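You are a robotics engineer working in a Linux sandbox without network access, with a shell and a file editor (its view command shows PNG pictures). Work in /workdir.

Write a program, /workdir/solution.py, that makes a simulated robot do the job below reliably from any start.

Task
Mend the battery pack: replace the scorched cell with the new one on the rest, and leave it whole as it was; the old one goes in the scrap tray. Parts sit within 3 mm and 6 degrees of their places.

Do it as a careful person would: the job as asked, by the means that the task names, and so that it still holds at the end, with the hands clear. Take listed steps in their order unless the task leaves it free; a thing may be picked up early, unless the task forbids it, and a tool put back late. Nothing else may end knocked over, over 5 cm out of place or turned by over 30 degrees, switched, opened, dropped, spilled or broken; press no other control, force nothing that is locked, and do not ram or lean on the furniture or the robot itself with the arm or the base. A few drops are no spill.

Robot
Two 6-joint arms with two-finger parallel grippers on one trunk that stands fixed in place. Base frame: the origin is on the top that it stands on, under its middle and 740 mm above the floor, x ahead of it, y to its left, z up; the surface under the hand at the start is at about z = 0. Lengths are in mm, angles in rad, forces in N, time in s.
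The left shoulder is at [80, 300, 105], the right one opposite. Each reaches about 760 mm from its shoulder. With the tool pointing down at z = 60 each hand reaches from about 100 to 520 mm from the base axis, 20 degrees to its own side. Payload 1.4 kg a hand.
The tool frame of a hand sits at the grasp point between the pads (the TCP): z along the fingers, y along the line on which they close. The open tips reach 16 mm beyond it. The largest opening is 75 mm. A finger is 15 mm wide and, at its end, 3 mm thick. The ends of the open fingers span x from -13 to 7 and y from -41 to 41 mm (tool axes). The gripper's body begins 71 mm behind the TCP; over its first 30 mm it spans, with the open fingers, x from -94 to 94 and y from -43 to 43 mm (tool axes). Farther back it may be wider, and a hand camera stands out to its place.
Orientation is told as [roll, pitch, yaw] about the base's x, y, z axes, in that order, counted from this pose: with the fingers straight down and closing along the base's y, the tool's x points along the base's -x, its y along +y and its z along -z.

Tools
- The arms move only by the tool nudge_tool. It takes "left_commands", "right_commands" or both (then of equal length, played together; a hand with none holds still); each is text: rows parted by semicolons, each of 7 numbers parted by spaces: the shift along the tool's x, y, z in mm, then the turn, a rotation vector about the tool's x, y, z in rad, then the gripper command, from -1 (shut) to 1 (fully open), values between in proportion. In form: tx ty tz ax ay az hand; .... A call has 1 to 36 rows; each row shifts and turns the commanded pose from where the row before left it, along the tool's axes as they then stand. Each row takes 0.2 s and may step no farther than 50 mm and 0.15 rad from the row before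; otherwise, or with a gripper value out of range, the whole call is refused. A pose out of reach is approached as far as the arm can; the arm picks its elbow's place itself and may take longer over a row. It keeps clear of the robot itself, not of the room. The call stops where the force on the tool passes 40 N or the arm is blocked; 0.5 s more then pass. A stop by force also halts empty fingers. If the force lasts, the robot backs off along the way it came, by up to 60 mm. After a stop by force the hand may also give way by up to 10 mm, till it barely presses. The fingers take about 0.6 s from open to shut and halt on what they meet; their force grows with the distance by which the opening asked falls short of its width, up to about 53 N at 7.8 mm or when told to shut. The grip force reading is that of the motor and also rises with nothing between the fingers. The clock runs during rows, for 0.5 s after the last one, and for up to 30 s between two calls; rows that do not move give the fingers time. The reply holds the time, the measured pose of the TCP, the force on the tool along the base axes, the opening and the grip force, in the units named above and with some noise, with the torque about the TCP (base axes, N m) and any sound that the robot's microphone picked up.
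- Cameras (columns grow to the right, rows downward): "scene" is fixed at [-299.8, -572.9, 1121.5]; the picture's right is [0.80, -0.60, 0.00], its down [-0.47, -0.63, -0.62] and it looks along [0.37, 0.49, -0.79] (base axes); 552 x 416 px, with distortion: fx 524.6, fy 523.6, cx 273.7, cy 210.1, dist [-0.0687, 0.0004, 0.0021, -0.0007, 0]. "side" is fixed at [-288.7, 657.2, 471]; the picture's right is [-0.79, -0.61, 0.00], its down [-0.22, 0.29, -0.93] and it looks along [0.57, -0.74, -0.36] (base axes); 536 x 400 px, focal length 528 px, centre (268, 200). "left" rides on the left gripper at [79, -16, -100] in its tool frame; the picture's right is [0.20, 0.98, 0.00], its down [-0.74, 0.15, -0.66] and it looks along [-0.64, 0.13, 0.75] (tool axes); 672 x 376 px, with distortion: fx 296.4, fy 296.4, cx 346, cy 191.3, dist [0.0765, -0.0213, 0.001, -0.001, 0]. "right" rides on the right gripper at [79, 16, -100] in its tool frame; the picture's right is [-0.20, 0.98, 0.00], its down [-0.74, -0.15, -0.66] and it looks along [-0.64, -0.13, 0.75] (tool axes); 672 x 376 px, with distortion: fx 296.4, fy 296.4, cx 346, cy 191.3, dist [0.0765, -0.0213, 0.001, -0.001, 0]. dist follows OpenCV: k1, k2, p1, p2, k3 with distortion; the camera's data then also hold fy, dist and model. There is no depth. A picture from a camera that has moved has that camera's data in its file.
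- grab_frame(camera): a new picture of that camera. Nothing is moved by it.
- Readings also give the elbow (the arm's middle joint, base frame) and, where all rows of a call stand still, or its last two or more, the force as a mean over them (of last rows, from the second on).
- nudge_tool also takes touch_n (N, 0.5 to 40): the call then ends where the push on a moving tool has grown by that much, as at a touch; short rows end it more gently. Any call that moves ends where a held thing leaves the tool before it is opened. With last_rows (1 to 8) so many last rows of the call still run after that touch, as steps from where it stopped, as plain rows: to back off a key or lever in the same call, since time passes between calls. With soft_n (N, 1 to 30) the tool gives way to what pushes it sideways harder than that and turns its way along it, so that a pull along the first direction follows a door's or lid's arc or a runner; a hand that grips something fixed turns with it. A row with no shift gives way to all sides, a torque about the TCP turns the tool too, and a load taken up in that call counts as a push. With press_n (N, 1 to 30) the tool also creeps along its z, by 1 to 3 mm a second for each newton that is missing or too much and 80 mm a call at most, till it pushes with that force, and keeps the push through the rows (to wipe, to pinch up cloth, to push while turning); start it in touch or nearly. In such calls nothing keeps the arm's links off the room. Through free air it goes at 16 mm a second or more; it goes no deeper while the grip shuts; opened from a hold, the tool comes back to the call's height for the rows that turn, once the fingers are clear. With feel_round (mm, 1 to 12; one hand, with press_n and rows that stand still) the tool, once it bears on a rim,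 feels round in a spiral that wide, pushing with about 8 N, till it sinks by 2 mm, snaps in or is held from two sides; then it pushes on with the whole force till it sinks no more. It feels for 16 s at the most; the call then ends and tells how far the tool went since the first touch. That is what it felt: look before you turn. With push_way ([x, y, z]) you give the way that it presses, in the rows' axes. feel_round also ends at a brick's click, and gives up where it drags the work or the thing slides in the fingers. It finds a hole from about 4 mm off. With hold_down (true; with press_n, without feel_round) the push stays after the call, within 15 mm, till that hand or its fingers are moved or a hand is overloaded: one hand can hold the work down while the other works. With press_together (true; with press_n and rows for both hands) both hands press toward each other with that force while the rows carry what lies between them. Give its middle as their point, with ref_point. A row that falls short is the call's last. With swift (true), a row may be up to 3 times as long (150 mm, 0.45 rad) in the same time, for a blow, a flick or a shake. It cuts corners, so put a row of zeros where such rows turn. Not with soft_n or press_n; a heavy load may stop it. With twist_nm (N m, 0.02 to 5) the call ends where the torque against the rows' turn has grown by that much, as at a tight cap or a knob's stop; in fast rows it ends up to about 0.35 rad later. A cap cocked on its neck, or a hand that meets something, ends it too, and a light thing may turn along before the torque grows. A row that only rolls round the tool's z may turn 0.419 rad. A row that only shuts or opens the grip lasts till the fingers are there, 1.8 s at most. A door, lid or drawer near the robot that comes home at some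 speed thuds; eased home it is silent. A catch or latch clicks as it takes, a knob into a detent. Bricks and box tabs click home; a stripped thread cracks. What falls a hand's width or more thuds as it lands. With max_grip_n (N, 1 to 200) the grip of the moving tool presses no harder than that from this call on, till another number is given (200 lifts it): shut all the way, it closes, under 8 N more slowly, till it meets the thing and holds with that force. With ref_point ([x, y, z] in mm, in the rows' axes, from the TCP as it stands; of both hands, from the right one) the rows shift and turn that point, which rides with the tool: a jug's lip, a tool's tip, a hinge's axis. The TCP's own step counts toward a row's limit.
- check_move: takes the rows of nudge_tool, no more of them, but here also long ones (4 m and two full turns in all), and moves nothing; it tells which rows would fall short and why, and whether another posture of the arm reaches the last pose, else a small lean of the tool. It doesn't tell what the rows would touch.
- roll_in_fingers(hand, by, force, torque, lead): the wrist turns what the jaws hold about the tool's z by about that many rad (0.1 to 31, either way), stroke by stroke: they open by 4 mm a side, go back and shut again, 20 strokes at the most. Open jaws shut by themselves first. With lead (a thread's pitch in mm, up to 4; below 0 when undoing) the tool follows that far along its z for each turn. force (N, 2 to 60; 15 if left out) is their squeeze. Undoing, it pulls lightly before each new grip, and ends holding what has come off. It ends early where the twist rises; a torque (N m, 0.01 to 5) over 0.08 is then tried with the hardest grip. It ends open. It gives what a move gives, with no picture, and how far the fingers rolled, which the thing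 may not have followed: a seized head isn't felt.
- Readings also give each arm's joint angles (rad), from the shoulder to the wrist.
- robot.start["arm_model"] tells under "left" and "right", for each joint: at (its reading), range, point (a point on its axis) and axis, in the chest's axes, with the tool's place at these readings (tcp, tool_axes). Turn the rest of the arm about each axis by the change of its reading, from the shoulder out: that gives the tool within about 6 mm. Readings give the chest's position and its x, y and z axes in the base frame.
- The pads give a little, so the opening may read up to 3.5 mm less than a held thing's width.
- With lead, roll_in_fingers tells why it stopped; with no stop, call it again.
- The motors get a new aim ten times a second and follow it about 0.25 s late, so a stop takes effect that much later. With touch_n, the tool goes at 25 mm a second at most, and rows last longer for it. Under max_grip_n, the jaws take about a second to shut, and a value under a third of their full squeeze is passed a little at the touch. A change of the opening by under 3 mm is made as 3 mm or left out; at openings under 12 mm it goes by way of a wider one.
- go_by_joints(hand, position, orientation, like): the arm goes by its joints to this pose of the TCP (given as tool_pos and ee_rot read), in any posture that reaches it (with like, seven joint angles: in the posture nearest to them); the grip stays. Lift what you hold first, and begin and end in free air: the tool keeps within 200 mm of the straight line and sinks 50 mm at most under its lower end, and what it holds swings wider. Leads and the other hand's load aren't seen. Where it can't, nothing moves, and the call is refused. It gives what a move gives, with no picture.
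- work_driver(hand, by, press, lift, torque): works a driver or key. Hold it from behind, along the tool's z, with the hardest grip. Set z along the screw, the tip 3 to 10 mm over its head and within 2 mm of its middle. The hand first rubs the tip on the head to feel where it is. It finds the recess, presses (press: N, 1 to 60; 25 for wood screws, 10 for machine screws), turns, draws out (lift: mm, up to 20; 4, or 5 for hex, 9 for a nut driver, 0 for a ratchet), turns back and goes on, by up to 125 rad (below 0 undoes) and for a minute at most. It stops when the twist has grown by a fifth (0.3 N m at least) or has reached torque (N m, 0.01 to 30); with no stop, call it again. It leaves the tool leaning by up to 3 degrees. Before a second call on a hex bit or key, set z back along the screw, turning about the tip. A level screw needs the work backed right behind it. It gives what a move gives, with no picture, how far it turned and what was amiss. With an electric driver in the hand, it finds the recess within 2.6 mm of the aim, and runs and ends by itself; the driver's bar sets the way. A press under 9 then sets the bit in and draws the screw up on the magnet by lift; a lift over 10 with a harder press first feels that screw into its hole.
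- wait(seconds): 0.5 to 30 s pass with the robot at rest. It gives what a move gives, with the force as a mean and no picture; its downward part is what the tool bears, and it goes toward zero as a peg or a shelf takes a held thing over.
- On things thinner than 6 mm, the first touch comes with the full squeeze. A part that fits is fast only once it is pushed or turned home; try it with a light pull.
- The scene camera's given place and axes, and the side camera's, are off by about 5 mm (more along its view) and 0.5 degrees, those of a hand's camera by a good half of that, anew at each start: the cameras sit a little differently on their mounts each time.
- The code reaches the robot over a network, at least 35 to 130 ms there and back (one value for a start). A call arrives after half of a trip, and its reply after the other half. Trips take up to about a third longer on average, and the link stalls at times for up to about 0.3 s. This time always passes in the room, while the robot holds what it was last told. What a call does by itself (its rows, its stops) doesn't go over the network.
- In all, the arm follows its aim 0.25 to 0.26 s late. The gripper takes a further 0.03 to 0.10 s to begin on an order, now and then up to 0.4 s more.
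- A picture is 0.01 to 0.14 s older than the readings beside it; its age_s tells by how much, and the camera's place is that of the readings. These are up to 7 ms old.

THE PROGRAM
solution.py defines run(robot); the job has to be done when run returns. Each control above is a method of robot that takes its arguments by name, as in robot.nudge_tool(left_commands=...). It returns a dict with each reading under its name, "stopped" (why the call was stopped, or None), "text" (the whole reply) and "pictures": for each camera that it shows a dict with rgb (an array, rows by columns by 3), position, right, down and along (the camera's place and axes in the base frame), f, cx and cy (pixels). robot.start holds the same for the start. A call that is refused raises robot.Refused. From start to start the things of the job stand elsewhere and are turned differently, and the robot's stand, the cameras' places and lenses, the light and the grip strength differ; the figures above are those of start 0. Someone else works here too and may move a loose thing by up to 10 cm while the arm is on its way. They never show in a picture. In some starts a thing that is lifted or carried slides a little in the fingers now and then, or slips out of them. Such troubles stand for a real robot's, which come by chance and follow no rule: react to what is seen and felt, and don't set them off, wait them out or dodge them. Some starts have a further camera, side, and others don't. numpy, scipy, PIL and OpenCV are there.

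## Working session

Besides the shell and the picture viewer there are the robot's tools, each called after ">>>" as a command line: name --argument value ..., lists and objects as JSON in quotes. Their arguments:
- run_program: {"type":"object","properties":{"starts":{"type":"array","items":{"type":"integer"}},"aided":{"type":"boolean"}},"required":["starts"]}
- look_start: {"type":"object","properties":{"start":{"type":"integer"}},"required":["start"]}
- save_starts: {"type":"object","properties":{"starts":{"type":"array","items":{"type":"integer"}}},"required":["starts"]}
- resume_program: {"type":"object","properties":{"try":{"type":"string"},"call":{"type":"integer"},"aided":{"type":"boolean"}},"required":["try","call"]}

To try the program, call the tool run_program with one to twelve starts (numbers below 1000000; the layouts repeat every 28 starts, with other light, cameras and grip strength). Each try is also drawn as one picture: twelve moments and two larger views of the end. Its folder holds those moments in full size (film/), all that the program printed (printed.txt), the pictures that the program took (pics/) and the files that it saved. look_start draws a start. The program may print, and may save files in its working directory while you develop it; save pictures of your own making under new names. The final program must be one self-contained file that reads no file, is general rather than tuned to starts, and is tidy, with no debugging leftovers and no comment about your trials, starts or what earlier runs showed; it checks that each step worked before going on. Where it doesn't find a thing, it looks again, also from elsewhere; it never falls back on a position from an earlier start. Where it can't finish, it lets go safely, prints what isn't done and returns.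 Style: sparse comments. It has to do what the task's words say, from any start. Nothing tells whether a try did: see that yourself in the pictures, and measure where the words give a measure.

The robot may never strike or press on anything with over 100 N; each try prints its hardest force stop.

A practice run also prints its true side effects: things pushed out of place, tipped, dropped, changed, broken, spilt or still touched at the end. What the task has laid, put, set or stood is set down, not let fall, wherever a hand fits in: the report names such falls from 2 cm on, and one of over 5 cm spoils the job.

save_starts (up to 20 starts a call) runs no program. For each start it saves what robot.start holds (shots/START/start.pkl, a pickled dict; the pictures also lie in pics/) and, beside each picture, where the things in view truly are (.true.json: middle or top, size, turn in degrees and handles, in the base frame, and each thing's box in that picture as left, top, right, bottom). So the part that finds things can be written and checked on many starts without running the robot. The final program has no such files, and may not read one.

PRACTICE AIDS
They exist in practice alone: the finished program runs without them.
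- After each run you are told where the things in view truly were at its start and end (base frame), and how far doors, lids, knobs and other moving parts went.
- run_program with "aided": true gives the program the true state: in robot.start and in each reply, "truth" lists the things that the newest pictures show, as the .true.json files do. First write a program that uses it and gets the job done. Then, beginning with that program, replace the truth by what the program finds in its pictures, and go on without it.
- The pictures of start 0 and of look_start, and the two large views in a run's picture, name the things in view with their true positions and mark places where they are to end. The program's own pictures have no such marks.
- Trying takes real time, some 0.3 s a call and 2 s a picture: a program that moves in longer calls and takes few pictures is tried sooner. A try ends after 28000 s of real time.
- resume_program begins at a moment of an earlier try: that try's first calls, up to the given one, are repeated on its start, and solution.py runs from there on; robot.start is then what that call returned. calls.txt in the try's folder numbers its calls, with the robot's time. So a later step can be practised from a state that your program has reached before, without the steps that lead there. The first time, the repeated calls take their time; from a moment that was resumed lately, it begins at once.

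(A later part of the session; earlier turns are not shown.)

```bash
cd /workdir && cat src/e_scene.py
```

```text
# ---------------------------------------------------------------- keeping track of things

ON_TABLE = np.array([60, 60, 0.2, 1e-3, 1e-3, 0.5])
LAID = np.array([3, 3, 0.3, 2e-3, 2e-3, 0.05])
ASKEW = np.array([60, 60, 10, 0.15, 0.15, 0.5])
SEATED = np.array([0.2, 0.2, 0.2, 2e-3, 1e-3, 1e-3])
IN_HAND = np.array([0.6, 0.4, 0.6, 0.008, 0.014, 0.008])
SLID = np.array([3, 1, 6, 0.03, 0.12, 0.05])
ROLLING = np.array([1, 1, 20, 60, 60, 1])
SWELLING = 0.4
FINGER_EDGES = np.array([[(7, 2.45, 11), (7.1, 6.15, -11.3)], [(7.05, 5.8, -11.3), (6.8, 20.2, -45)],
                         [(-35.3, 0, -25), (-13.9, 0, 5)]])
GAINS = np.diag([0, 0.9, 1.5, 1.2, 1.5, 1.5, 1.5, 0]) - 0.5
GAINS[HIDDEN], GAINS[:, TABLE], GAINS[TABLE], GAINS[:, HIDDEN] = 0.3, -1, 0, 0
GAINS[DARK, WHITE], GAINS[RED, BROWN] = 0, 0.6
CELL_SIZE, MAP_CORNER = 5, np.array([-150, -750])
MAP = np.moveaxis(np.mgrid[:220, :300, :1], 0, -1)[:, :, 0] * CELL_SIZE + [*MAP_CORNER, 0]


def on_map(layer, points):
    index = np.clip(np.round((points[..., :2] - MAP_CORNER) / CELL_SIZE).astype(int), 0, np.array(layer.shape) - 1)
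    return layer[index[..., 0], index[..., 1]]


def distance_to(region):
    return ndimage.distance_transform_edt(~region) * CELL_SIZE if region.any() else np.full(region.shape, 1e3)


def largest(region):
    patches, _ = ndimage.label(region)
    return region & (patches == np.bincount(patches[region], minlength=1).argmax())


def walls(table, tall):
    """What lies beyond those edges of the table along which something tall stands, ahead of the robot."""
    tall, wall = tall & (MAP[..., 0] > 100), np.zeros_like(tall)
    corners = cv2.convexHull(np.float32(MAP[table][:, :2]))[:, 0] if table.any() else np.zeros((0, 2))
    for start, end in zip(corners, np.roll(corners, -1, 0)):
        outward = (end - start)[::-1] * [1, -1] / norm(end - start)
        if on_map(tall, np.linspace(start, end) - 70 * outward).mean() * norm(end - start) > 200:
            wall |= (MAP[..., :2] - start) @ outward > 0
    return wall


def paint(canvas, points, colour):
    """Fills the outline of points, given in the camera's axes, in a picture of half the size."""
    if (points[:, 2] > 10).any():
        cv2.fillConvexPoly(canvas, cv2.convexHull(np.int32(project(points) * 4)), int(colour), shift=3)


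class Scene:
    """One Kalman filter over the poses of all parts and the calibrations of both arms."""

    def __init__(self, arms):
        self.arms = arms
        rests = [turn(X, a * np.pi / 2) for a in (0, 1, 2)] + [turn(Y, np.pi / 2)]
        self.shell = Part('pack', SHELL, (YELLOW, WHITE, TEAL), depth=1.5, handle=LID_SEAT, weight=2.5)
        self.plug = Part('connector', PLUG)
        self.contents = Part('cells not yet told apart', CONTENTS)
        self.lid = Part('lid', LID, (WHITE, DARK), depth=1.5)
        self.clips = [Part('clip', CLIP, (YELLOW,), rests, depth=7) for _ in range(2)]
        self.cells = [Part('cell', cell_solids(TEAL)) for _ in range(3)]
        self.old = Part('scorched cell', cell_solids(BROWN, HIDDEN), (BROWN,), play=ROLLING, weight=0.45)
        self.new = Part('new cell', cell_solids(TEAL), (TEAL,), play=ROLLING, weight=0.45)
        self.tray = Part('scrap tray', TRAY, (RED,), blur=3)
        self.parts = [self.shell, self.plug, self.contents, self.tray, *self.cells, self.old, self.new, self.lid,
                      *self.clips]
        size = 0
        for thing in arms + self.parts:
            thing.slot = slice(size, size + (30 if thing in arms else 6))
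            size = thing.slot.stop
        self.zero = np.zeros(size)
        self.P = np.diag(np.r_[CALIBRATION_SPREAD, CALIBRATION_SPREAD, self.zero[60:]] ** 2)
        self.postures = {arm: arm.q for arm in arms}
        for part, seat in zip([self.lid] + self.clips, [LID_SEAT] + CLIP_SEATS):
            part.parent, part.local, part.seat = self.shell, seat, seat
            self.P[part.slot, part.slot] = np.diag((SEATED * (3 if part in self.clips else 1)) ** 2)
        self.bare, self.ever_bare, self.bulky = (np.zeros(MAP.shape[:2], bool) for _ in range(3))
        self.from_tall = self.from_wall = distance_to(self.bulky)
        self.plug_votes, self.tight, self.target, self.failed = 0, False, None, []

    def pose(self, thing, x=None):
        x = self.zero if x is None else x
        if isinstance(thing, Part):
            return self.pose(thing.parent, x) @ thing.local @ twist(x[thing.slot])
        return np.eye(4) if thing is None else thing.pose(change=x[thing.slot])

    def camera(self, view, x=None):
        arm, change = view.arm, (self.zero if x is None else x)[view.arm.slot]
        return arm.pose(view.q, view.gap, change) @ arm.mount @ twist((arm.calibration + change)[MOUNT])

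    def known(self):
        return [part for part in self.parts if part.local is not None
                and not (isinstance(part.parent, Part) and part.parent.local is None)]

    def load(self, arm):
        return next((part for part in self.parts if part.parent is arm), None)

    def root(self, part):
        return part.parent if isinstance(part.parent, Part) else part

    def carrier(self, part):
        return self.root(part).parent

    def shake(self, part, size):
        """Allows for the part having slid on the table by about `size` mm."""
        self.P = self.loosened(part, size * np.array([1, 1, 0, 0, 0, 0.01]), np.eye(4))

    def family(self, root):
        return [root] + [part for part in self.parts if part.parent is root]

    @contextlib.contextmanager
    def supposing(self, part, parent, local):
        before, part.parent, part.local = (part.parent, part.local), parent, local
        yield
        part.parent, part.local = before

    def loosened(self, part, spread, axes):
        """The covariance with the part's pose less sure by `spread`, given in those axes."""
        turned = np.kron(np.eye(2), self.pose(part)[:3, :3].T @ axes[:3, :3]) * spread
        P = self.P.copy()
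        P[part.slot, part.slot] += turned @ turned.T
        return P

    def put(self, part, parent, local, spread):
        """Starts the part afresh at a pose in its parent, with a spread in the parent's axes."""
        part.laid = local if part.parent else part.laid
        part.parent, part.local, part.seen = parent, local, None
        self.P[part.slot] = self.P[:, part.slot] = 0
        self.P = self.loosened(part, spread, self.pose(parent))

    def drop(self, part):
        part.dropped = True
        self.put(part, None, part.flat(self.pose(part)), ASKEW)

    def commit(self, x, P):
        for arm in self.arms:
            arm.calibration = arm.calibration + x[arm.slot]
        for part in self.known():
            part.local = part.local @ twist(x[part.slot])
        self.P = (P + P.T) / 2

    def age(self, arm, q):
        """Lets the posture-bound joint errors fade with the way that the arm has gone."""
        kept = 0.97 * np.exp(-norm(q - self.postures[arm]) / 0.6)
        self.postures[arm] = q
        rows = np.arange(len(self.zero))[arm.slot][DRIFT]
        arm.calibration[DRIFT] *= kept
        self.P[rows] *= kept
        self.P[:, rows] *= kept
        self.P[rows, rows] += (1 - kept ** 2) * CALIBRATION_SPREAD[DRIFT] ** 2

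    def edges(self, view, parts, x):
        """Points on the parts' edges that should show as a change of colour: owner, place, normal, colours."""
        to_camera = inverse(self.camera(view, x))
        solids = [(part, solid, T, inverse(T)) for part in self.known() for T in [to_camera @ self.pose(part, x)]
                  for solid in part.solids]
        colours = np.array([TABLE] + [solid.colour for _, solid, _, _ in solids])
        rows = []
        for i, (part, solid, T, back) in enumerate(solids):
            if part in parts:
                points, ways = solid.edges(back[:3, 3])
                rows.append(np.c_[apply(T, points), ways @ T[:3, :3].T, np.full(len(points), i + 1)])
        rows = np.vstack(rows)
        rows = rows[(rows[:, 2] > 15) & (view.colour_at(project(rows[:, :3])) != HIDDEN)
                    & (apply(inverse(to_camera), rows[:, :3])[:, 2] > 4)]
        normals = (project(rows[:, :3] + 0.1 * rows[:, 3:6]) - project(rows[:, :3]))[:, ::-1] * [1, -1]
        rows = np.c_[rows, normals / (norm(normals)[:, None] + 1e-12)]

        def beside(distance):
            ways = rays(project(rows[:, :3]) + np.reshape([-distance, distance], (2, 1, 1)) * rows[:, 7:])
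            ways = ways.reshape(-1, 3).T
            depths = [solid.depths(back[:3, 3], back[:3, :3] @ ways) for _, solid, _, back in solids]
            return np.argmin([np.full(ways.shape[1], 1e9)] + depths, 0).reshape(2, -1).T

        met = beside(0.15)
        keep = (met == rows[:, 6:7]).any(1) & (colours[met[:, 0]] != colours[met[:, 1]])
        rows, sides = rows[keep], colours[met[keep]]
        keep = ((colours[beside(2.0)] == sides) & (sides != HIDDEN)).all(1)
        owners = np.array([solids[int(i) - 1][0] for i in rows[keep, 6]], object)
        return owners, rows[keep, :3], rows[keep, 7:], sides[keep]

    def sensitivity(self, view, owners, points, normals, x):
        """How each edge point moves along its normal, in pixels, with the filter's state."""
        camera = self.camera(view, x)
        slope = np.c_[normals, -np.sum(normals * points[:, :2], 1) / points[:, 2]] * FOCUS / points[:, 2:]
        places = np.c_[apply(camera, points), np.ones(len(points))]
        levers = ((slope @ camera[:3, :3].T)[:, :, None] * places[:, None]).reshape(-1, 12)

        def motions(pose, slot):
            back = inverse(pose(x))
            return np.array([(pose(x + step) @ back - np.eye(4))[:3].ravel() / 1e-6
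                             for step in np.eye(len(x))[slot] * 1e-6]).T

        J = np.zeros((len(points), len(x)))
        J[:, view.arm.slot] = -levers @ motions(lambda y: self.camera(view, y), view.arm.slot)
        for thing in self.arms + self.parts:
            moved = [part for part in self.parts if thing in (part, part.parent, self.carrier(part))] + [thing]
            rows = np.array([owner in moved for owner in owners])
            if rows.any():
                J[rows, thing.slot] += levers[rows] @ motions(lambda y: self.pose(thing, y), thing.slot)
        return J

    def fit(self, view, edges, P, x=None, widest=14.0):
        """Fits the state to the picture's edges. Gives state, information and each part's share of found edges."""
        x = self.zero if x is None else x
        for remaining in range(5, -1, -1):
            owners, points, normals, sides = edges(x)
            if len(owners) < 10:
                return x, 0 * P, {}
            J = self.sensitivity(view, owners, points, normals, x)
            blur = np.array([getattr(owner, 'blur', 1.0) for owner in owners])
            spread = np.minimum(1.3 * np.sqrt(abs(np.sum(J @ P * J, 1))), widest)
            places, scores = view.crossings(project(points), normals, sides, int(2.5 * (spread + blur).max()))
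            # The border between two colours may show a little to one side, alike all along.
            pairs = np.sort(sides) @ [8, 1]
            signs = (pairs[:, None] == np.unique(pairs)) * np.sign(np.diff(sides))
            step, moved = self.zero, 0 * blur
            for narrowing in np.geomspace(1, 0.25, 7):
                scale = np.maximum(spread * narrowing, 0.7 * blur)[:, None]
                shares = scores * np.exp(-0.5 * ((places - moved[:, None]) / scale) ** 2)
                shares /= (shares.sum(1, keepdims=True) + 0.1) * (2 * scale) ** 2
                weights, pulls = shares.sum(1), np.sum(shares * places, 1)
                shared = signs / (weights @ abs(signs) + SWELLING ** -2)
                K = J.T - (J.T * weights) @ signs @ shared.T
                H = K * weights @ J
                step = np.linalg.solve(np.eye(len(x)) + P @ H, P @ (K @ pulls + H @ x)) - x
                moved = J @ step + shared @ ((pulls - weights * (J @ step)) @ signs)
            x = x + step
            if remaining == 0 or (spread.max() < 2.8 and abs(moved / blur).max() < 1.5):
                break
            widest = max(2.5, min(spread.max(), widest) / 2.5)
        found = ((abs(places - moved[:, None]) < 1.3 * blur[:, None]) & (scores > 0.2)).any(1)
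        faint = np.isin(pairs - 8 * TABLE, (DARK, TEAL)) & view.in_shadow(project(points)) | (pairs == 8 * DARK + BROWN)
        quality = {}
        for owner in {None, *owners}:
            rows = ((owners == owner) | (owner is None)) & (found | ~faint)
            if rows.sum() >= 10:
                expected, met = (normals[r].T @ normals[r] + 1.5 * np.eye(2) for r in (rows, rows & found))
                quality[owner] = np.linalg.eigvals(np.linalg.solve(expected, met)).real.min()
        return x, H, quality

    def accept(self, view, fitted, P):
        x, H, quality = fitted
        P = np.linalg.solve(np.eye(len(x)) + P @ H, P)
        # The linear model is off in proportion to the angles that are still unknown.
        self.commit(x, P + np.diag(P.diagonal()) * 2 * P.diagonal()[view.arm.slot][OFFSETS].max())
        for part in self.parts:
            if quality.get(part, 0) > 0.45:
                part.seen = view
                if part.parent is self.shell:
                    self.shell.seen = view

    def finger_edges(self, view, x):
        to_camera = inverse(self.camera(view, x)) @ view.arm.pose(view.q, view.gap, x[view.arm.slot])
        lines = FINGER_EDGES[:3 if view.width > 20 else 2] + [0, view.width / 2, 0]
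        lines = apply(to_camera, np.vstack([lines, lines[:, ::-1] * [1, -1, 1]]))
        points = np.linspace(lines[:, 0], lines[:, 1], 12)[1:-1].reshape(-1, 3)
        normals = np.tile(np.diff(project(lines), axis=1)[:, 0, ::-1] * [1, -1], (10, 1))
        normals /= norm(normals)[:, None]
        behind = view.colour_at(project(points) + 14 * normals)
        keep = (behind == TABLE) | (behind == WHITE)
        return np.full(keep.sum(), view.arm), points[keep], normals[keep], np.c_[0 * behind + DARK, behind][keep]

    def prepare(self, view):
        """Checks the camera's mount against the empty fingers, then blanks out both arms."""
        arm = view.arm
        if not self.load(arm):
            fitted = self.fit(view, lambda x: self.finger_edges(view, x), self.P)
            if fitted[2].get(None, 0) > 0.6:
                self.accept(view, fitted, self.P)
        balls = arm.other.spheres()[0]
        balls[:, :3] = apply(inverse(self.camera(view)), balls[:, :3])
        tips = [inverse(arm.mount @ twist(change))[:3, 3] for change in (arm.calibration[MOUNT], np.zeros(6))]
        view.hide(balls, project(tips[0]) - project(tips[1]))

    def guesses(self, view, root):
        """Poses on the table at which the thing covers a blob of its colours well, the best first."""
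        camera = self.camera(view)
        to_camera, colours = inverse(camera), view.colours[::2, ::2].copy()
        colours[(colours == TABLE) & ndimage.binary_dilation((colours != TABLE) & (colours != HIDDEN))] = HIDDEN
        shapes = [(part, solid.colour, solid.hull if part is root else apply(part.local, solid.hull))
                  for part in self.family(root) for solid in part.solids]
        for part in set(self.known()) - set(self.family(root)):
            for solid in part.solids:
                if solid.colour in root.marks:
                    paint(colours, apply(to_camera @ self.pose(part), solid.hull), HIDDEN)
        radius = norm(root.hull).max()

        def score(T, share=False):
            canvas = np.zeros_like(colours)
            for _, colour, hull in shapes:
                paint(canvas, apply(to_camera @ T, hull), colour)
            gains = GAINS[canvas[canvas > 0], colours[canvas > 0]]
            return gains.sum() / (len(gains) + 10 if share else 1)

        def climb(best, T):
            for size in (16, 16, 8, 8, 4, 2):
                for step in (shift(size), shift(y=size), turn(Z, 0.7 * size / radius)):
                    for move in (step, inverse(step)):
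                        upright = shift(*T[:3, 3]) @ turn(Z, heading(T))
                        moved = upright @ move @ inverse(upright) @ T
                        best, T = max((best, T), (score(moved), moved), key=lambda option: option[0])
            return best, T

        blobs = []
        for colour in root.marks:
            _, _, stats, centres = cv2.connectedComponentsWithStats(np.uint8(colours == colour))
            for area, centre in zip(stats[1:, 4], centres[1:]):
                way = camera[:3, :3] @ rays(2 * centre)
                area *= (2 * (camera[2, 3] - 15) / way[2] / FOCUS) ** 2
                if way[2] < -0.25 and 120 < area < 6 * radius ** 2:
                    blobs.append((area * GAINS[colour, colour], colour, way))
        turns = np.arange(-np.pi, np.pi, min(0.4, 12 / radius))
        if root.local is not None and radius > 50:
            turns = heading(root.local) + turns[abs(turns) < np.pi / 2]
        found, rests = [], [root.resting(rest) for rest in root.rests]
        rests += [raised(rest, height) for rest in rests for height in (12, 24) if root.dropped]
        for rest, (_, colour, way) in itertools.product(rests, sorted(blobs, key=lambda b: -b[0])[:5]):
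            options = []
            for part in {part for part, shade, _ in shapes if shade == colour}:
                anchor = np.vstack([hull for p, shade, hull in shapes if p is part and shade == colour]).mean(0)
                for angle in turns:
                    T = turn(Z, angle) @ rest
                    point = apply(T, anchor)
                    T = shift(*(camera[:3, 3] + way * (point[2] - camera[2, 3]) / way[2] - point)) @ T
                    options.append((score(T), T))
            found += [climb(*option) for option in sorted(options, key=lambda option: -option[0])[:2]]
        found = [T for _, T in sorted(found, key=lambda option: -option[0])[:4] if score(T, True) > 0.15]
        if root in self.clips:
            # A clip looks the same end for end, so its long axis is taken to have turned the shorter way.
            found = [T @ turn(Z, np.pi * (np.sum(root.laid[:3, :2] * T[:3, :2] * [0.1, 1]) < 0)) for T in found]
        return found

    def track(self, view, root, insist):
        """Follows a thing and what sits in it; if it has moved and is wanted, finds it anew."""
        def edges(x):
            return self.edges(view, self.family(root), x)

        def attempt(P, x=None):
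            fitted = self.fit(view, edges, P, x)
            if fitted[2].get(None, 0) > 0.55:
                self.accept(view, fitted, P)
                return True

        def starts():
            lying = ASKEW if root.dropped else ON_TABLE * root.play
            if root.parent:
                down = -self.pose(root.parent)[2, :3]
                yield from ((shift(*down * sag) @ before, SLID) for sag in (0, 9, 18))
            elif before is not None:
                yield before, lying
            # Past a held part, one stretch of the pack looks much like another.
            if root.parent is None and not (root is self.shell and self.load(view.arm)):
                root.local = before
                yield from ((T, lying) for T in self.guesses(view, root))

        before, sure = root.local, self.P.copy()
        if before is not None and attempt(sure) or not insist:
            return
        for start, spread in starts():
            self.put(root, root.parent, start, spread)
            x, H, quality = fitted = self.fit(view, edges, self.P, widest=9)
            if quality.get(None, 0) > 0.62:
                if before is not None:
                    change = x.copy()
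                    change[root.slot] = offset(before, start @ twist(x[root.slot]))
                    x = np.linalg.solve(np.eye(len(x)) + sure @ H, sure @ H @ change)
                    root.local = before
                    if change @ H @ (change - x) < 50 and attempt(sure, x):
                        return
                root.local = start
                return self.accept(view, fitted, self.P)
        root.local, self.P = before, sure

    def observe(self, view, wanted=()):
        """Takes in a picture that has just been taken."""
        self.age(view.arm, view.q)
        self.prepare(view)
        if self.load(view.arm):
            self.P = self.loosened(self.load(view.arm), IN_HAND / 4, view.arm.pose())
        for part in sorted(self.parts, key=lambda part: part.parent is not view.arm):
            if not isinstance(part.parent, Part) and (part in wanted or part.local is not None):
                self.track(view, part, part in wanted or part.parent is view.arm)
        if self.shell.seen is view and self.plug.local is None:
            self.seek_plug(view)

    def patch(self, view, xs, ys, z):
        """The pixels of a level patch, given in the pack's frame."""
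        return project(apply(inverse(self.camera(view)) @ self.pose(self.shell), list(itertools.product(xs, ys, [z]))))

    def seek_plug(self, view):
        """The connector is on that side of the pack which shows its contacts rather than bare table."""
        for side in -1, 1:
            colours = view.colour_at(self.patch(view, range(-15, 16), (23 * side, 26 * side), 9))
            self.plug_votes += side * np.mean(2 * (colours == YELLOW) - (colours == TABLE))
        if abs(self.plug_votes) > 2:
            self.put(self.plug, self.shell, turn(Z, np.pi * (self.plug_votes < 0)), SEATED)

    def chart(self, view):
        """Notes where the view shows bare table, and where something large."""
        camera = self.camera(view)
        points = apply(inverse(camera), MAP)
        steepness = camera[2, 3] / norm(points)
        colours = np.where((points[..., 2] > 30) & (steepness > 0.3), view.colour_at(project(points)), HIDDEN)
        patches, _ = ndimage.label(ndimage.binary_opening(colours == TABLE, np.ones((3, 3))))
        bare = (patches > 0) & (np.bincount(patches.ravel())[patches] > 300)
        taken = ndimage.binary_opening(~bare & (colours != HIDDEN), np.ones((2, 2)))
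        self.bare = self.bare & ~(taken & (steepness > 0.65)) | bare
        self.ever_bare |= bare
        pale = taken & (colours != RED) & (colours != BROWN)
        self.bulky |= (distance_to(distance_to(~pale) > 45) < 65) & pale
        tall = self.bulky & ~self.ever_bare & (self.distances(self.known()) > 40)
        self.from_tall = distance_to(tall) - distance_to(~tall)
        self.from_wall = distance_to(walls(largest(self.ever_bare), tall))

    def distances(self, parts):
        """The map of distances to those of the parts that are not carried."""
        covered = np.zeros(MAP.shape[:2], np.uint8)
        for part in parts:
            if not self.carrier(part):
                corners = (apply(self.pose(part), part.hull)[:, :2] - MAP_CORNER) / CELL_SIZE
                cv2.fillConvexPoly(covered, cv2.convexHull(np.int32(np.round(corners[:, ::-1]))), 1)
        return distance_to(covered > 0)
```

```bash
cd /workdir && cat src/a_base.py src/b_arm.py
```

```text
"""Replaces the scorched cell of a battery pack, using both arms and their hand cameras."""
import contextlib
import itertools
import re

import cv2
import numpy as np
from scipy import ndimage
from scipy.spatial.transform import Rotation

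X, Y, Z = 0, 1, 2


class Setback(Exception):
    """A step did not work, but may be tried again."""


class Shortfall(Setback):
    """The robot ended a move short of its own body or of the other arm."""


# ---------------------------------------------------------------- geometry

def shift(x=0.0, y=0.0, z=0.0):
    T = np.eye(4)
    T[:3, 3] = x, y, z
    return T


def turn(axis, angle):
    T = np.eye(4)
    i, j = (axis + 1) % 3, (axis + 2) % 3
    T[i, i] = T[j, j] = np.cos(angle)
    T[j, i] = np.sin(angle)
    T[i, j] = -T[j, i]
    return T


def inverse(T):
    out = np.eye(4)
    out[:3, :3] = T[:3, :3].T
    out[:3, 3] = -T[:3, 3] @ T[:3, :3]
    return out


def apply(T, points):
    return np.asarray(points) @ T[:3, :3].T + T[:3, 3]


def twist(v):
    T = shift(*v[:3])
    T[:3, :3] = cv2.Rodrigues(np.array(v[3:], float))[0]
    return T


def offset(A, B):
    """The shift and rotation vector that lead from pose A to pose B, in A's axes."""
    D = inverse(A) @ B
    return np.r_[D[:3, 3], Rotation.from_matrix(D[:3, :3]).as_rotvec()]


def raised(T, height):
    return shift(z=height) @ T


def heading(T):
    return np.arctan2(T[1, 0], T[0, 0])


def norm(v):
    return np.linalg.norm(v, axis=-1)


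# ---------------------------------------------------------------- kinematics

DOWN = turn(Y, np.pi)
TO_TOOL = shift(166.3, 0, -44) @ turn(Y, np.pi / 2)
AXES = Z, Y, Y, Y, Z, X
LINKS = [shift(20), shift(z=264), shift(245, 0, 60), shift(74), shift()]
LOWER = np.array([-2.3, -1.53, -1.24, -1.53, -1.53, -2.05])
UPPER = np.array([2.3, 2.05, 1.48, 1.53, 1.53, 2.05])


def chain(side, q):
    """The frames of the six joints and of the tool."""
    frames = [shift(60, 300 * side, 105) @ turn(Z, q[0])]
    for link, axis, angle in zip(LINKS, AXES[1:], q[1:]):
        frames.append(frames[-1] @ link @ turn(axis, angle))
    return frames + [frames[-1] @ TO_TOOL]


def forward(side, q):
    return chain(side, q)[-1]


def jacobian(side, q, point=(0, 0, 0)):
    frames = chain(side, q)
    axes = np.array([F[:3, axis] for F, axis in zip(frames, AXES)])
    levers = apply(frames[-1], point) - [F[:3, 3] for F in frames[:6]]
    return np.vstack([np.cross(axes, levers).T, axes.T])


def backward(side, T):
    wrist = T @ inverse(TO_TOOL)
    w = wrist[:3, 3] - [60, 300 * side, 105]
    swing = np.arctan2(w[1], w[0])
    M = turn(Z, -swing) @ wrist
    pitch = np.arctan2(-M[2, 0], M[0, 0])
    out, up = np.hypot(w[0], w[1]) - 20 - 74 * np.cos(pitch), w[2] + 74 * np.sin(pitch)
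    reach = np.hypot(out, up)
    cosine = (264 ** 2 + reach ** 2 - 245 ** 2 - 60 ** 2) / (2 * 264 * reach)
    if abs(cosine) > 1:
        return None
    shoulder = np.arctan2(out, up) - np.arccos(cosine)
    forearm = np.arctan2(264 * np.cos(shoulder) - up, out - 264 * np.sin(shoulder)) + np.arctan2(60, 245)
    return np.array([swing, shoulder, forearm - shoulder, pitch - forearm,
                     np.arcsin(np.clip(M[1, 0], -1, 1)), np.arctan2(-M[1, 2], M[1, 1])])


def joint_room(q):
    return min((q - LOWER).min(), (UPPER - q).min())


# ---------------------------------------------------------------- moving a soft arm

STIFFNESS = np.array([80, 80, 80, 10, 10, 10]) * 1e3
FRICTION = np.array([7, 22, 19, 18, 20, 13]) * 1e-3
BACKLASH = np.array([2.7, 0.5, 0.0, 1.0, 2.0, 2.0]) * 1e-3
# An arm's calibration: joint offsets, posture-bound joint errors, backlash, base pose, camera mount.
OFFSETS, DRIFT, SLACK, BASE, MOUNT = (slice(i, i + 6) for i in range(0, 30, 6))
CALIBRATION_SPREAD = np.r_[[0.02] * 3, [0.06] * 3, np.array([1.2, 1.5, 1.5, 4, 3, 2]) * 1e-3, [8e-4] * 6,
                           [5] * 3, [0.012] * 3, [2, 2, 3], [0.006] * 3]
FINGER = np.array([(-3, 1.5, 9, 7), (-5, 3, -5, 11), (-8, 6, -22, 15), (-12, 10, -45, 21), (-38, 6, -50, 17),
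                   (-15, 12, -65, 24), (-66, 8, -68, 19)])
PALM = np.array([(-20, 18, -85, 30), (-20, -18, -85, 30), (-62, 16, -89, 30), (-62, -16, -89, 30),
                 (-42, 0, -125, 36), (-40, 0, -157, 36), (79, -16, -112, 26), (30, -8, -115, 15),
                 (-83, 0, -76, 14)] + [(x, y, -76, 14) for x in (-83, -46, -8) for y in (-31, 31)])
LIMBS = np.array([(5, 0, 50, 48), (-5, 0, 22, 52), (195, 0, 60, 38), (145, 0, 60, 38), (95, 0, 60, 38),
                  (45, 0, 50, 42), (0, 0, 0, 48), (0, 0, 195, 42), (0, 0, 130, 42), (0, 0, 65, 42)])
SPHERE_FRAMES = [6] * (2 * len(FINGER) + len(PALM)) + [4, 3, 2, 2, 2, 2, 2, 1, 1, 1]
# The robot counts an arm as blocked that lags much farther behind its aim than this.
LONGEST_LAG, WIDEST_LAG = 104, np.repeat([0.172, 0.33], 3)
JOINT_SETS = [list(s) for n in range(1, 7) for s in itertools.combinations(range(6), n)]


def read_pose(reply, name):
    roll, pitch, yaw = reply[name + '_ee_rot']
    return shift(*reply[name + '_tool_pos']) @ turn(Z, yaw) @ turn(Y, pitch) @ turn(X, roll) @ DOWN


class Arm:
    def __init__(self, robot, name, side):
        self.robot, self.name, self.side = robot, name, side
        self.calibration = np.zeros(30)
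        self.lead = np.array([FRICTION, -FRICTION])
        self.gap = np.zeros(6)
        self.q = self.aim = self.read_joints(robot.start)
        self.other, self.in_step = None, False
        self.width = self.opening = robot.start[name + '_gripper_width']
        self.sounds, self.gain = '', np.ones(3)
        self.held_width = self.weight = self.force = 0
        picture = robot.start['pictures'][name]
        u, _, v = np.linalg.svd(np.array([picture[k] for k in ('right', 'down', 'along')]).T)
        camera = shift(*picture['position'])
        camera[:3, :3] = u @ v
        self.mount = inverse(forward(side, self.q)) @ camera

    def read_joints(self, reply):
        r, s = reply[self.name + '_joint angles'], self.side
        q = np.array([-s * r[0], r[1], r[3] - np.pi / 2, r[4], s * (r[5] - np.pi / 2), -s * r[6]])
        T = forward(s, q)
        weights = np.repeat([1 / 0.15, 1 / 0.001], 3)
        error = (offset(T, read_pose(reply, self.name)).reshape(2, 3) @ T[:3, :3].T).ravel() * weights
        J = jacobian(s, q) * weights[:, None]
        return q + np.linalg.solve(J.T @ J + np.eye(6) / 0.0006 ** 2, J.T @ error)

    def refresh(self, reply):
        q = self.read_joints(reply)
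        self.gap = np.clip(self.gap + (q - self.q) / BACKLASH.max(), -1, 1)
        self.q, self.width = q, reply[self.name + '_gripper_width']
        self.sounds += str(reply.get('heard') or '')

    def bias(self, gap=None, change=0):
        c = self.calibration + change
        return c[OFFSETS] + c[DRIFT] - (BACKLASH + c[SLACK]) * (self.gap if gap is None else gap)

    def pose(self, q=None, gap=None, change=0):
        """Where the tool truly is at the joint readings q."""
        base = twist((self.calibration + change)[BASE])
        return base @ forward(self.side, (self.q if q is None else q) + self.bias(gap, change))

    def spheres(self, q=None, width=None):
        """Centres and radii that cover the arm: where it truly is, and where the robot takes it to be."""
        q = self.q if q is None else q
        frames = np.array([twist(self.calibration[BASE]) @ chain(self.side, q + self.bias()), chain(self.side, q)])
        finger = FINGER + [0, (self.width if width is None else width) / 2, 0, 0]
        balls = np.vstack([finger, finger * [1, -1, 1, 1], PALM * [1, self.side, 1, 1], LIMBS])
        spheres = (frames[:, SPHERE_FRAMES] @ (balls * [1, 1, 1, 0] + [0, 0, 0, 1])[..., None])[..., 0]
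        spheres[..., 3] = balls[:, 3]
        return spheres

    def joints(self, T):
        """The joint readings that put the tool at T, or None."""
        q = backward(self.side, inverse(twist(self.calibration[BASE])) @ T)
        return None if q is None or joint_room(q - self.bias()) < 0 else q - self.bias()

    def send(self, aims, still=1):
        """Commands joint aims as rows, and keeps account of the commanded pose that they add up to."""
        stops = [self.aim]
        for aim in np.clip(np.reshape(aims, (-1, 6)), LOWER, UPPER):
            step = offset(forward(self.side, stops[-1]), forward(self.side, aim))
            stops += list(np.linspace(stops[-1], aim, int(max(norm(step[:3]) / 42, norm(step[3:]) / 0.13)) + 2)[1:])
        stops += stops[-1:] * still
        for i in range(0, len(stops) - 1, 36):
            self.command(stops[i:i + 37])

    def command(self, stops):
        poses, grip = [forward(self.side, q) for q in stops], np.clip(self.opening / 37.5 - 1, -1, 1)
        rows = [offset(a, b) for a, b in zip(poses, poses[1:])]
        text = '; '.join(' '.join('%.5f' % v for v in (*row, grip)) for row in rows)
        try:
            reply = self.robot.nudge_tool(**{self.name + '_commands': text})
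        except self.robot.Refused:
            self.in_step = False
            raise Setback('the %s arm refused a move' % self.name) from None
        self.refresh(reply)
        self.other.refresh(reply)
        self.aim, lost = stops[-1], self.emptied()
        for arm in self, self.other:
            if reply['stopped'] or lost:
                arm.in_step = False
            if reply['stopped']:
                arm.aim, arm.force = arm.q, 0
        if lost and not reply['stopped']:
            self.aim, self.force = self.q + self.leading(0), 0
        if lost or reply['stopped']:
            raise Setback('the %s hand %s' % (self.name, 'lost its load' if lost else 'was held up'))
        if short := re.search(r'out of reach.*?row (\d+).*?short by ([\d.]+) mm', reply['text']):
            row = min(int(short[1]), len(rows))
            missing = min(1, float(short[2]) / (norm(rows[row - 1][:3]) + 0.1))
            self.aim, self.in_step = stops[row] + (stops[row - 1] - stops[row]) * missing, False
            raise Shortfall('the %s arm came too near the rest of the robot' % self.name)

    def reset_aim(self):
        """Makes the robot's commanded pose known again; needs free air."""
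        T = forward(self.side, np.clip(self.q, LOWER, UPPER))
        angles = Rotation.from_matrix((T @ DOWN)[:3, :3]).as_euler('xyz')
        try:
            self.refresh(self.robot.go_by_joints(hand=self.name, position=T[:3, 3].tolist(),
                                                 orientation=angles.tolist()))
            self.aim, self.in_step = backward(self.side, T), True
        except self.robot.Refused:
            pass

    def grip(self, opening):
        self.opening, self.held_width, self.weight = opening, 0, 0
        self.send([], still=4)
        self.held_width = self.width if opening == 0 else 0

    def emptied(self):
        return self.width < self.held_width - 5

    def let_go(self):
        """Opens the fingers, but not so far that they wedge themselves between walls."""
        width = self.width
        self.grip(min(width + 14, 75))
        if self.width < self.opening - 2:
            self.grip((width + self.width) / 2 + 0.7)

    def leading(self, way):
        """How far the aim has to lead each joint to move it up, down or, at way 0, not at all."""
        return self.lead.mean(0) + way * (self.lead[0] - self.lead[1]) / 2 + self.give(self.q, self.weight)

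    def give(self, q, force):
        return jacobian(self.side, q)[2] * force / STIFFNESS

    def learn_lead(self, way, extra=0):
        seen = np.clip((self.aim - self.q - self.give(self.q, self.weight) + extra) * way, 0, 2.5 * FRICTION) * way
        for j in np.flatnonzero(way * self.in_step):
            self.lead[int(way[j] < 0), j] += 0.35 * (seen[j] - self.lead[int(way[j] < 0), j])

    def follow(self, path, pace=30, free=True):
        """Runs through joint waypoints at about `pace` mm a row."""
        path = np.array([self.q] + list(path))
        poses = [forward(self.side, q) for q in path]
        steps = np.array([offset(a, b) for a, b in zip(poses, poses[1:])])
        along = np.r_[0, np.cumsum(np.maximum(norm(steps[:, :3]), 280 * norm(steps[:, 3:])) + 1e-6)]
        count = np.arange(int(along[-1] / pace) + 3) + 1
        speed = np.minimum(1, np.minimum(count / 2.5, count[::-1] / 4))
        marks = np.cumsum(speed) / speed.sum() * along[-1]
        stops = np.array([np.interp(marks, along, joint) for joint in path.T]).T
        rates = np.diff(stops, axis=0, prepend=[self.q])
        ways = np.clip(rates / (0.08 * abs(rates).max(1, keepdims=True) + 1e-4), -1, 1)
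        self.force = 0
        self.send(stops + self.leading(ways))
        way = np.trunc(ways[-1])
        self.gap = np.where(way != 0, way, self.gap)
        if free and along[-1] > 10:
            self.learn_lead(way)

    def line(self, goal, pace=20, free=True):
        start = self.pose()
        step = offset(start, goal)
        path = [self.joints(start @ twist(step * t)) for t in np.linspace(0, 1, int(norm(step[:3]) / 8) + 2)[1:]]
        if any(q is None for q in path):
            raise Setback('a pose is out of reach')
        self.follow(path, pace, free)

    def settle(self, goal, tolerance, points=((0, 0, 0),), tries=5):
        """Trims single joints till the given tool points are in place; the others rest on their friction."""
        def error():
            T = self.pose()
            spin = T[:3, :3] @ offset(T, goal)[3:]
            return (apply(goal, points) - apply(T, points)) * [1, 1, 0.4], spin * 25

        for _ in range(tries):
            gaps, spin = error()
            if max(norm(gaps).max(), norm(spin)) < tolerance:
                return True
            blocks = [jacobian(self.side, self.q + self.bias(), p) for p in points]
            J = np.vstack([b[:3] * [[1], [1], [0.4]] for b in blocks] + [blocks[0][3:] * 25])
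            wanted = np.r_[gaps.ravel(), spin]
            options = []
            for chosen in JOINT_SETS:
                step = np.zeros(6)
                step[chosen] = np.linalg.lstsq(J[:, chosen], wanted, rcond=None)[0]
                noise = np.sum((J[:, chosen] * 0.0007) ** 2) + np.sum((J * step * 0.12) ** 2)
                options.append((np.sum((wanted - J @ step) ** 2) + noise, step))
            step = min(options, key=lambda option: option[0])[1]
            way, before = np.sign(step), self.q
            step += abs(way) * (way - self.gap) * (BACKLASH + self.calibration[SLACK])
            self.send([self.q + step + self.leading(way) - way * 0.001])
            self.learn_lead(way, way * 0.002 * (way * (self.q - before) < 0.0007))
        gaps, spin = error()
        return max(norm(gaps).max(), norm(spin)) < tolerance

    def dip(self, depth, rows=3):
        """Goes down by the shoulder alone, which is more repeatable than a move of all joints."""
        way = np.eye(6)[1]
        step = way * depth / -jacobian(self.side, self.q)[2, 1]
        self.send([self.q + self.leading(way) + step * t for t in np.linspace(0, 1, rows + 1)])

    def pushing(self, q, force):
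        """The aim at which the tool, held up at q, pushes upward with that force, and the share that can be had."""
        give = self.give(q, force)
        lead = self.leading(0) + give + 0.5 * FRICTION * np.clip(give / 0.02, -1, 1)
        lag = norm(apply(forward(self.side, q + lead) - forward(self.side, q), [0, 0, -60]))
        room = np.minimum(np.where(lead > 0, UPPER - q, q - LOWER).clip(0) + 0.03, WIDEST_LAG)
        share = 1 / max(1, lag / LONGEST_LAG, (abs(lead) / room).max())
        return q + share * lead, share

    def push(self, force, q=None, rows=3):
        """Pushes as hard as asked, or else as hard as the robot allows."""
        aim, self.force = self.pushing(self.q if q is None else q, force)[0], force
        with contextlib.suppress(Shortfall):
            self.send(np.linspace(self.aim, aim, rows + 1)[1:])

    def ease_off(self):
        if self.force:
            self.send(np.linspace(self.aim, self.q + self.leading(0), 4)[1:])
            self.force = 0
```

```bash
cd /workdir && ls runs | tail -14; cat runs/068_start3036/printed.txt; cat dev/pm.py; sed -n 120,235p runs/068_start3036/calls.txt | cut -c1-200
```

```text
067_start6041
067_start6045
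068_start3036
068_start3037
068_start3038
068_start3039
068_start3040
068_start3041
068_start3042
068_start3043
068_start3044
068_start3045
068_start3046
068_start3047
Could not take out the scorched cell this time: the pack is not where it was.
Could not take out the scorched cell this time: the scorched cell sits too tight.
Could not take out the scorched cell this time: the scorched cell sits too tight.
Could not take out the scorched cell this time: the pack is not where it was.
Could not take out the scorched cell this time: the scorched cell sits too tight.
Could not take out the scorched cell this time: the pack is not where it was.
Could not take out the scorched cell this time: the pack is not where it was.
Could not take out the scorched cell this time: the pack is not where it was.
Could not take out the scorched cell this time: the pack is not where it was.
Could not take out the scorched cell this time: the pack is not where it was.
Not done: take out the scorched cell, and all that follows.
import glob,cv2,numpy as np,os,sys
run,a,b=sys.argv[1],int(sys.argv[2]),int(sys.argv[3])
fs=[f for f in sorted(glob.glob('/workdir/runs/%s/pics/*.png'%run)) if a<=int(os.path.basename(f)[:3])<=b]
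ims=[]
for f in fs[:24]:
    im=cv2.resize(cv2.imread(f),(400,224),interpolation=cv2.INTER_AREA); cv2.putText(im,os.path.basename(f)[:-4],(4,16),0,.5,(0,255,255),1); ims.append(im)
while len(ims)%4: ims.append(ims[0]*0)
cv2.imwrite('/workdir/v/a.png',np.vstack([np.hstack(ims[i:i+4]) for i in range(0,len(ims),4)])); print(len(fs))
120 274.4 s nudge_tool
121 274.4 s grab_frame
122 276.9 s nudge_tool
123 277.0 s grab_frame
124 278.1 s nudge_tool
125 279.9 s nudge_tool
126 281.6 s nudge_tool
127 288.0 s nudge_tool
128 288.0 s grab_frame
129 290.6 s nudge_tool
130 290.7 s grab_frame
131 292.8 s nudge_tool
132 292.9 s grab_frame
133 295.4 s nudge_tool
134 297.4 s nudge_tool
135 303.4 s nudge_tool
136 305.6 s nudge_tool
137 305.6 s grab_frame
138 309.8 s nudge_tool
139 309.9 s grab_frame
140 312.5 s nudge_tool
141 312.5 s grab_frame
142 313.7 s nudge_tool
143 315.4 s nudge_tool
144 317.2 s nudge_tool
145 323.5 s nudge_tool
146 323.6 s grab_frame
147 326.1 s nudge_tool
148 326.2 s grab_frame
149 328.3 s nudge_tool
150 328.4 s grab_frame
151 330.3 s nudge_tool
152 330.4 s grab_frame
153 331.5 s nudge_tool
154 333.4 s nudge_tool
155 335.0 s nudge_tool
156 336.1 s nudge_tool
157 337.3 s nudge_tool
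158 338.4 s nudge_tool
159 340.1 s nudge_tool
160 341.6 s nudge_tool
161 343.8 s nudge_tool
162 345.7 s nudge_tool
163 346.5 s go_by_joints
164 347.3 s go_by_joints
165 355.9 s nudge_tool
166 357.4 s nudge_tool
167 357.4 s grab_frame
168 360.0 s nudge_tool
169 360.1 s grab_frame
170 361.3 s nudge_tool
171 363.0 s nudge_tool
172 364.8 s nudge_tool
173 370.9 s nudge_tool
174 371.0 s grab_frame
175 373.5 s nudge_tool
176 373.6 s grab_frame
177 375.8 s nudge_tool
178 375.8 s grab_frame
179 377.8 s nudge_tool
180 377.9 s grab_frame
181 379.1 s nudge_tool
182 381.0 s nudge_tool
183 382.6 s nudge_tool
184 383.7 s nudge_tool
185 384.9 s nudge_tool
186 386.0 s nudge_tool
187 387.7 s nudge_tool
188 389.2 s nudge_tool
189 391.4 s nudge_tool
190 393.3 s nudge_tool
191 394.1 s go_by_joints
192 394.8 s go_by_joints
193 403.3 s nudge_tool
194 404.9 s nudge_tool
195 404.9 s grab_frame
196 407.6 s nudge_tool
197 407.6 s grab_frame
198 408.9 s nudge_tool
199 410.6 s nudge_tool
200 412.4 s nudge_tool
201 418.5 s nudge_tool
202 418.6 s grab_frame
203 421.2 s nudge_tool
204 423.1 s nudge_tool
205 429.7 s nudge_tool
206 432.0 s nudge_tool
207 432.1 s grab_frame
208 436.8 s nudge_tool
209 436.8 s grab_frame
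210 439.4 s nudge_tool
211 439.5 s grab_frame
212 441.5 s nudge_tool
213 443.2 s nudge_tool
214 449.4 s nudge_tool
215 449.5 s grab_frame
216 452.0 s nudge_tool
217 452.1 s grab_frame
218 454.5 s nudge_tool
219 454.7 s grab_frame
220 456.7 s nudge_tool
221 456.8 s grab_frame
222 458.3 s nudge_tool
223 460.2 s nudge_tool
224 461.8 s nudge_tool
225 462.9 s nudge_tool
226 464.1 s nudge_tool
227 465.2 s nudge_tool
228 466.8 s nudge_tool
229 468.4 s nudge_tool
230 470.3 s nudge_tool
231 472.3 s nudge_tool
232 473.1 s go_by_joints
233 473.8 s go_by_joints
234 479.9 s nudge_tool
235 482.4 s nudge_tool
```

```bash
cd /workdir && ls runs/068_start3036/ runs/068_start3036/pics | head -120 | tr '\n' ' '; python3 dev/pm.py 068_start3036 100 210
```

```text
runs/068_start3036/: calls.txt film film.png pics printed.txt solution.py  runs/068_start3036/pics: 000_left.json 000_left.png 000_right.json 000_right.png 000_scene.json 000_scene.png 000_side.json 000_side.png 008_left.json 008_left.png 010_left.json 010_left.png 013_left.json 013_left.png 015_left.json 015_left.png 020_right.json 020_right.png 022_right.json 022_right.png 025_right.json 025_right.png 027_right.json 027_right.png 032_right.json 032_right.png 034_right.json 034_right.png 043_right.json 043_right.png 049_right.json 049_right.png 053_left.json 053_left.png 055_left.json 055_left.png 060_right.json 060_right.png 063_right.json 063_right.png 078_left.json 078_left.png 081_right.json 081_right.png 087_right.json 087_right.png 090_right.json 090_right.png 092_right.json 092_right.png 098_left.json 098_left.png 100_left.json 100_left.png 113_right.json 113_right.png 117_left.json 117_left.png 122_left.json 122_left.png 126_right.json 126_right.png 128_right.json 128_right.png 135_right.json 135_right.png 140_right.json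 140_right.png 143_right.json 143_right.png 145_right.json 145_right.png 147_right.json 147_right.png 153_left.json 153_left.png 155_left.json 155_left.png 157_left.json 157_left.png 163_right.json 163_right.png 165_right.json 165_right.png 167_right.json 167_right.png 173_left.json 173_left.png 175_left.json 175_left.png 177_left.json 177_left.png 179_left.json 179_left.png 195_right.json 195_right.png 198_right.json 198_right.png 203_left.json 203_left.png 205_left.json 205_left.png 207_left.json 207_left.png 209_left.json 209_left.png 226_right.json 226_right.png 228_right.json 228_right.png 233_left.json 27
```

View /workdir/v/a.png

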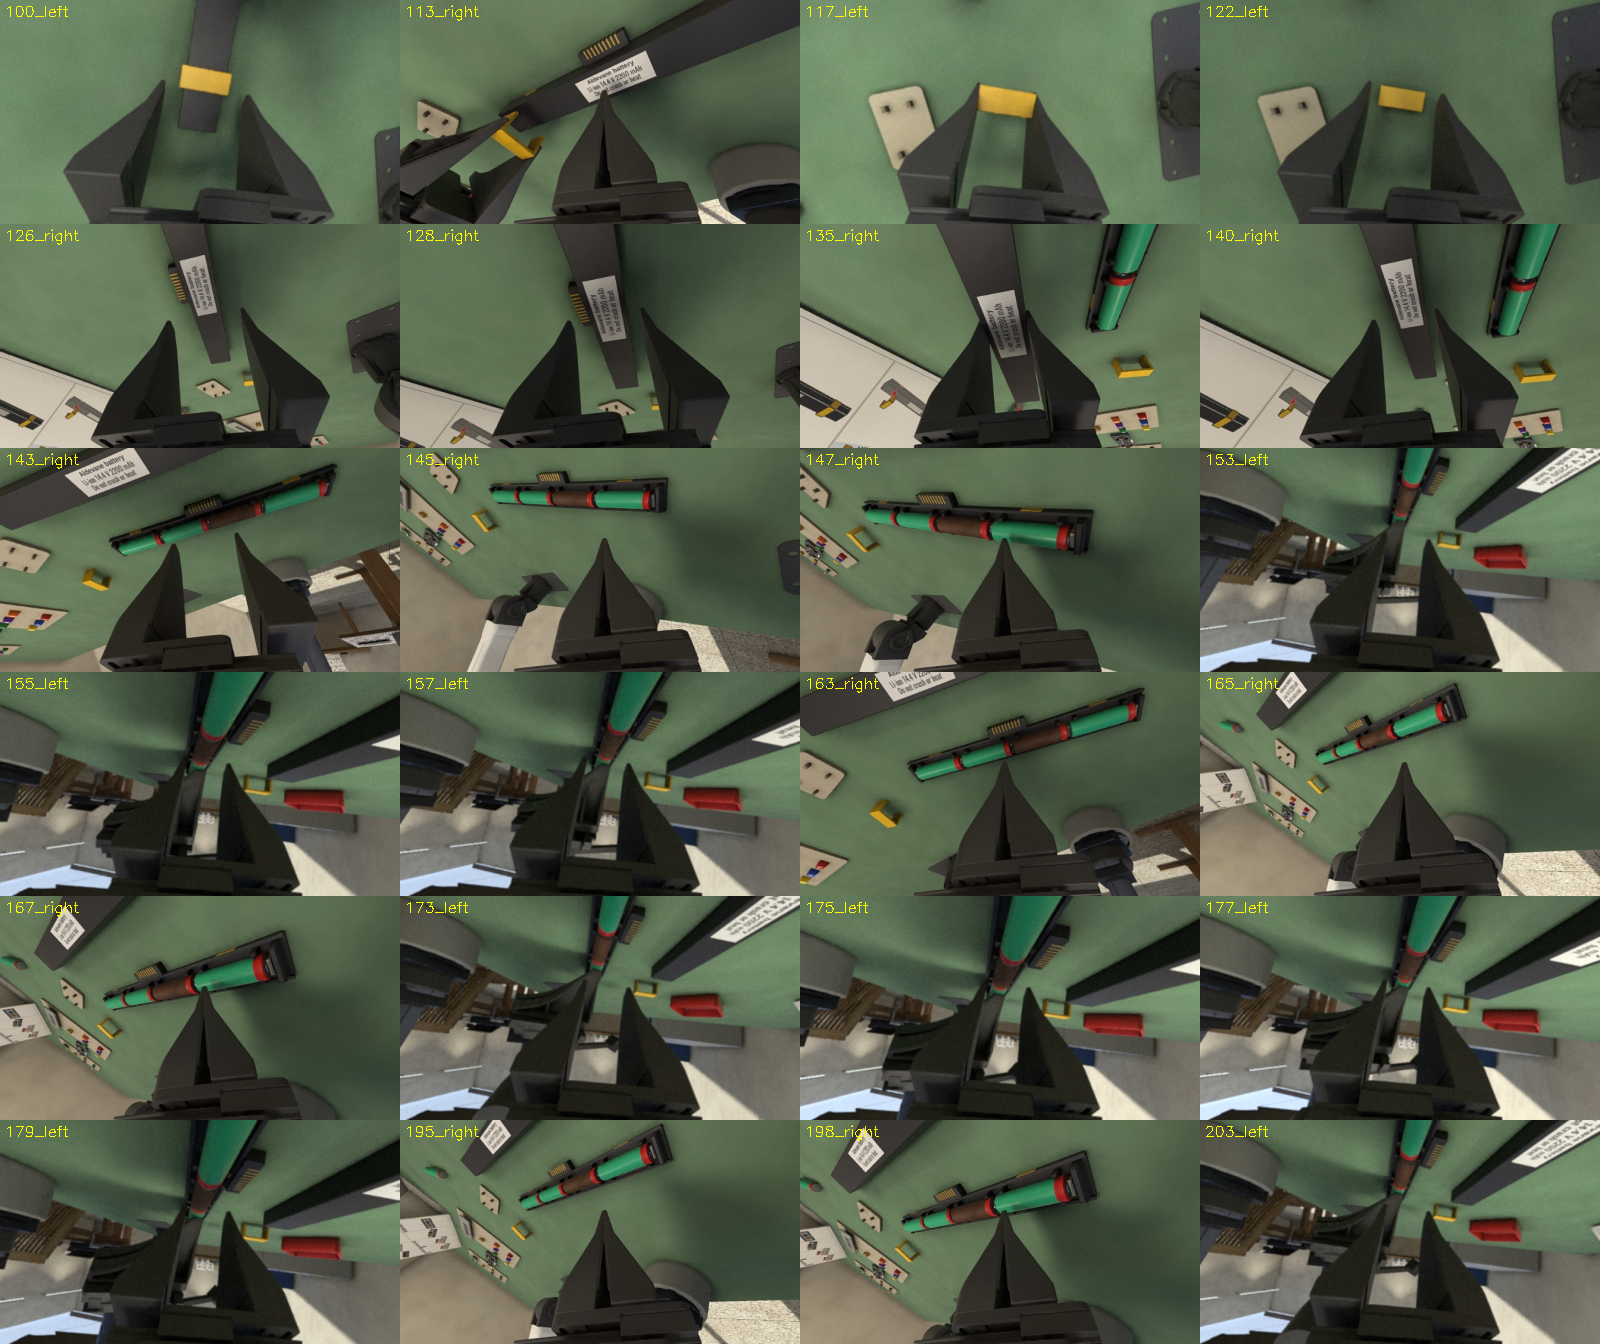

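```bash
cd /workdir && python3 dev/pm.py 068_start3036 205 400; ls runs/068_start3036/pics | grep png | tail -50 | tr '\n' ' '; tail -5 runs/068_start3036/calls.txt
```

```text
33
140_right.png 143_right.png 145_right.png 147_right.png 153_left.png 155_left.png 157_left.png 163_right.png 165_right.png 167_right.png 173_left.png 175_left.png 177_left.png 179_left.png 195_right.png 198_right.png 203_left.png 205_left.png 207_left.png 209_left.png 226_right.png 228_right.png 233_left.png 239_right.png 241_right.png 243_right.png 247_left.png 249_left.png 252_left.png 254_left.png 270_right.png 272_right.png 274_right.png 278_left.png 284_right.png 286_right.png 288_right.png 292_left.png 298_right.png 300_right.png 302_right.png 307_left.png 313_right.png 315_right.png 317_right.png 321_left.png 327_right.png 329_right.png 331_right.png 336_left.png 298 622.9 s grab_frame
299 625.5 s nudge_tool
300 627.4 s nudge_tool
301 633.6 s nudge_tool
302 640.8 s nudge_tool
```

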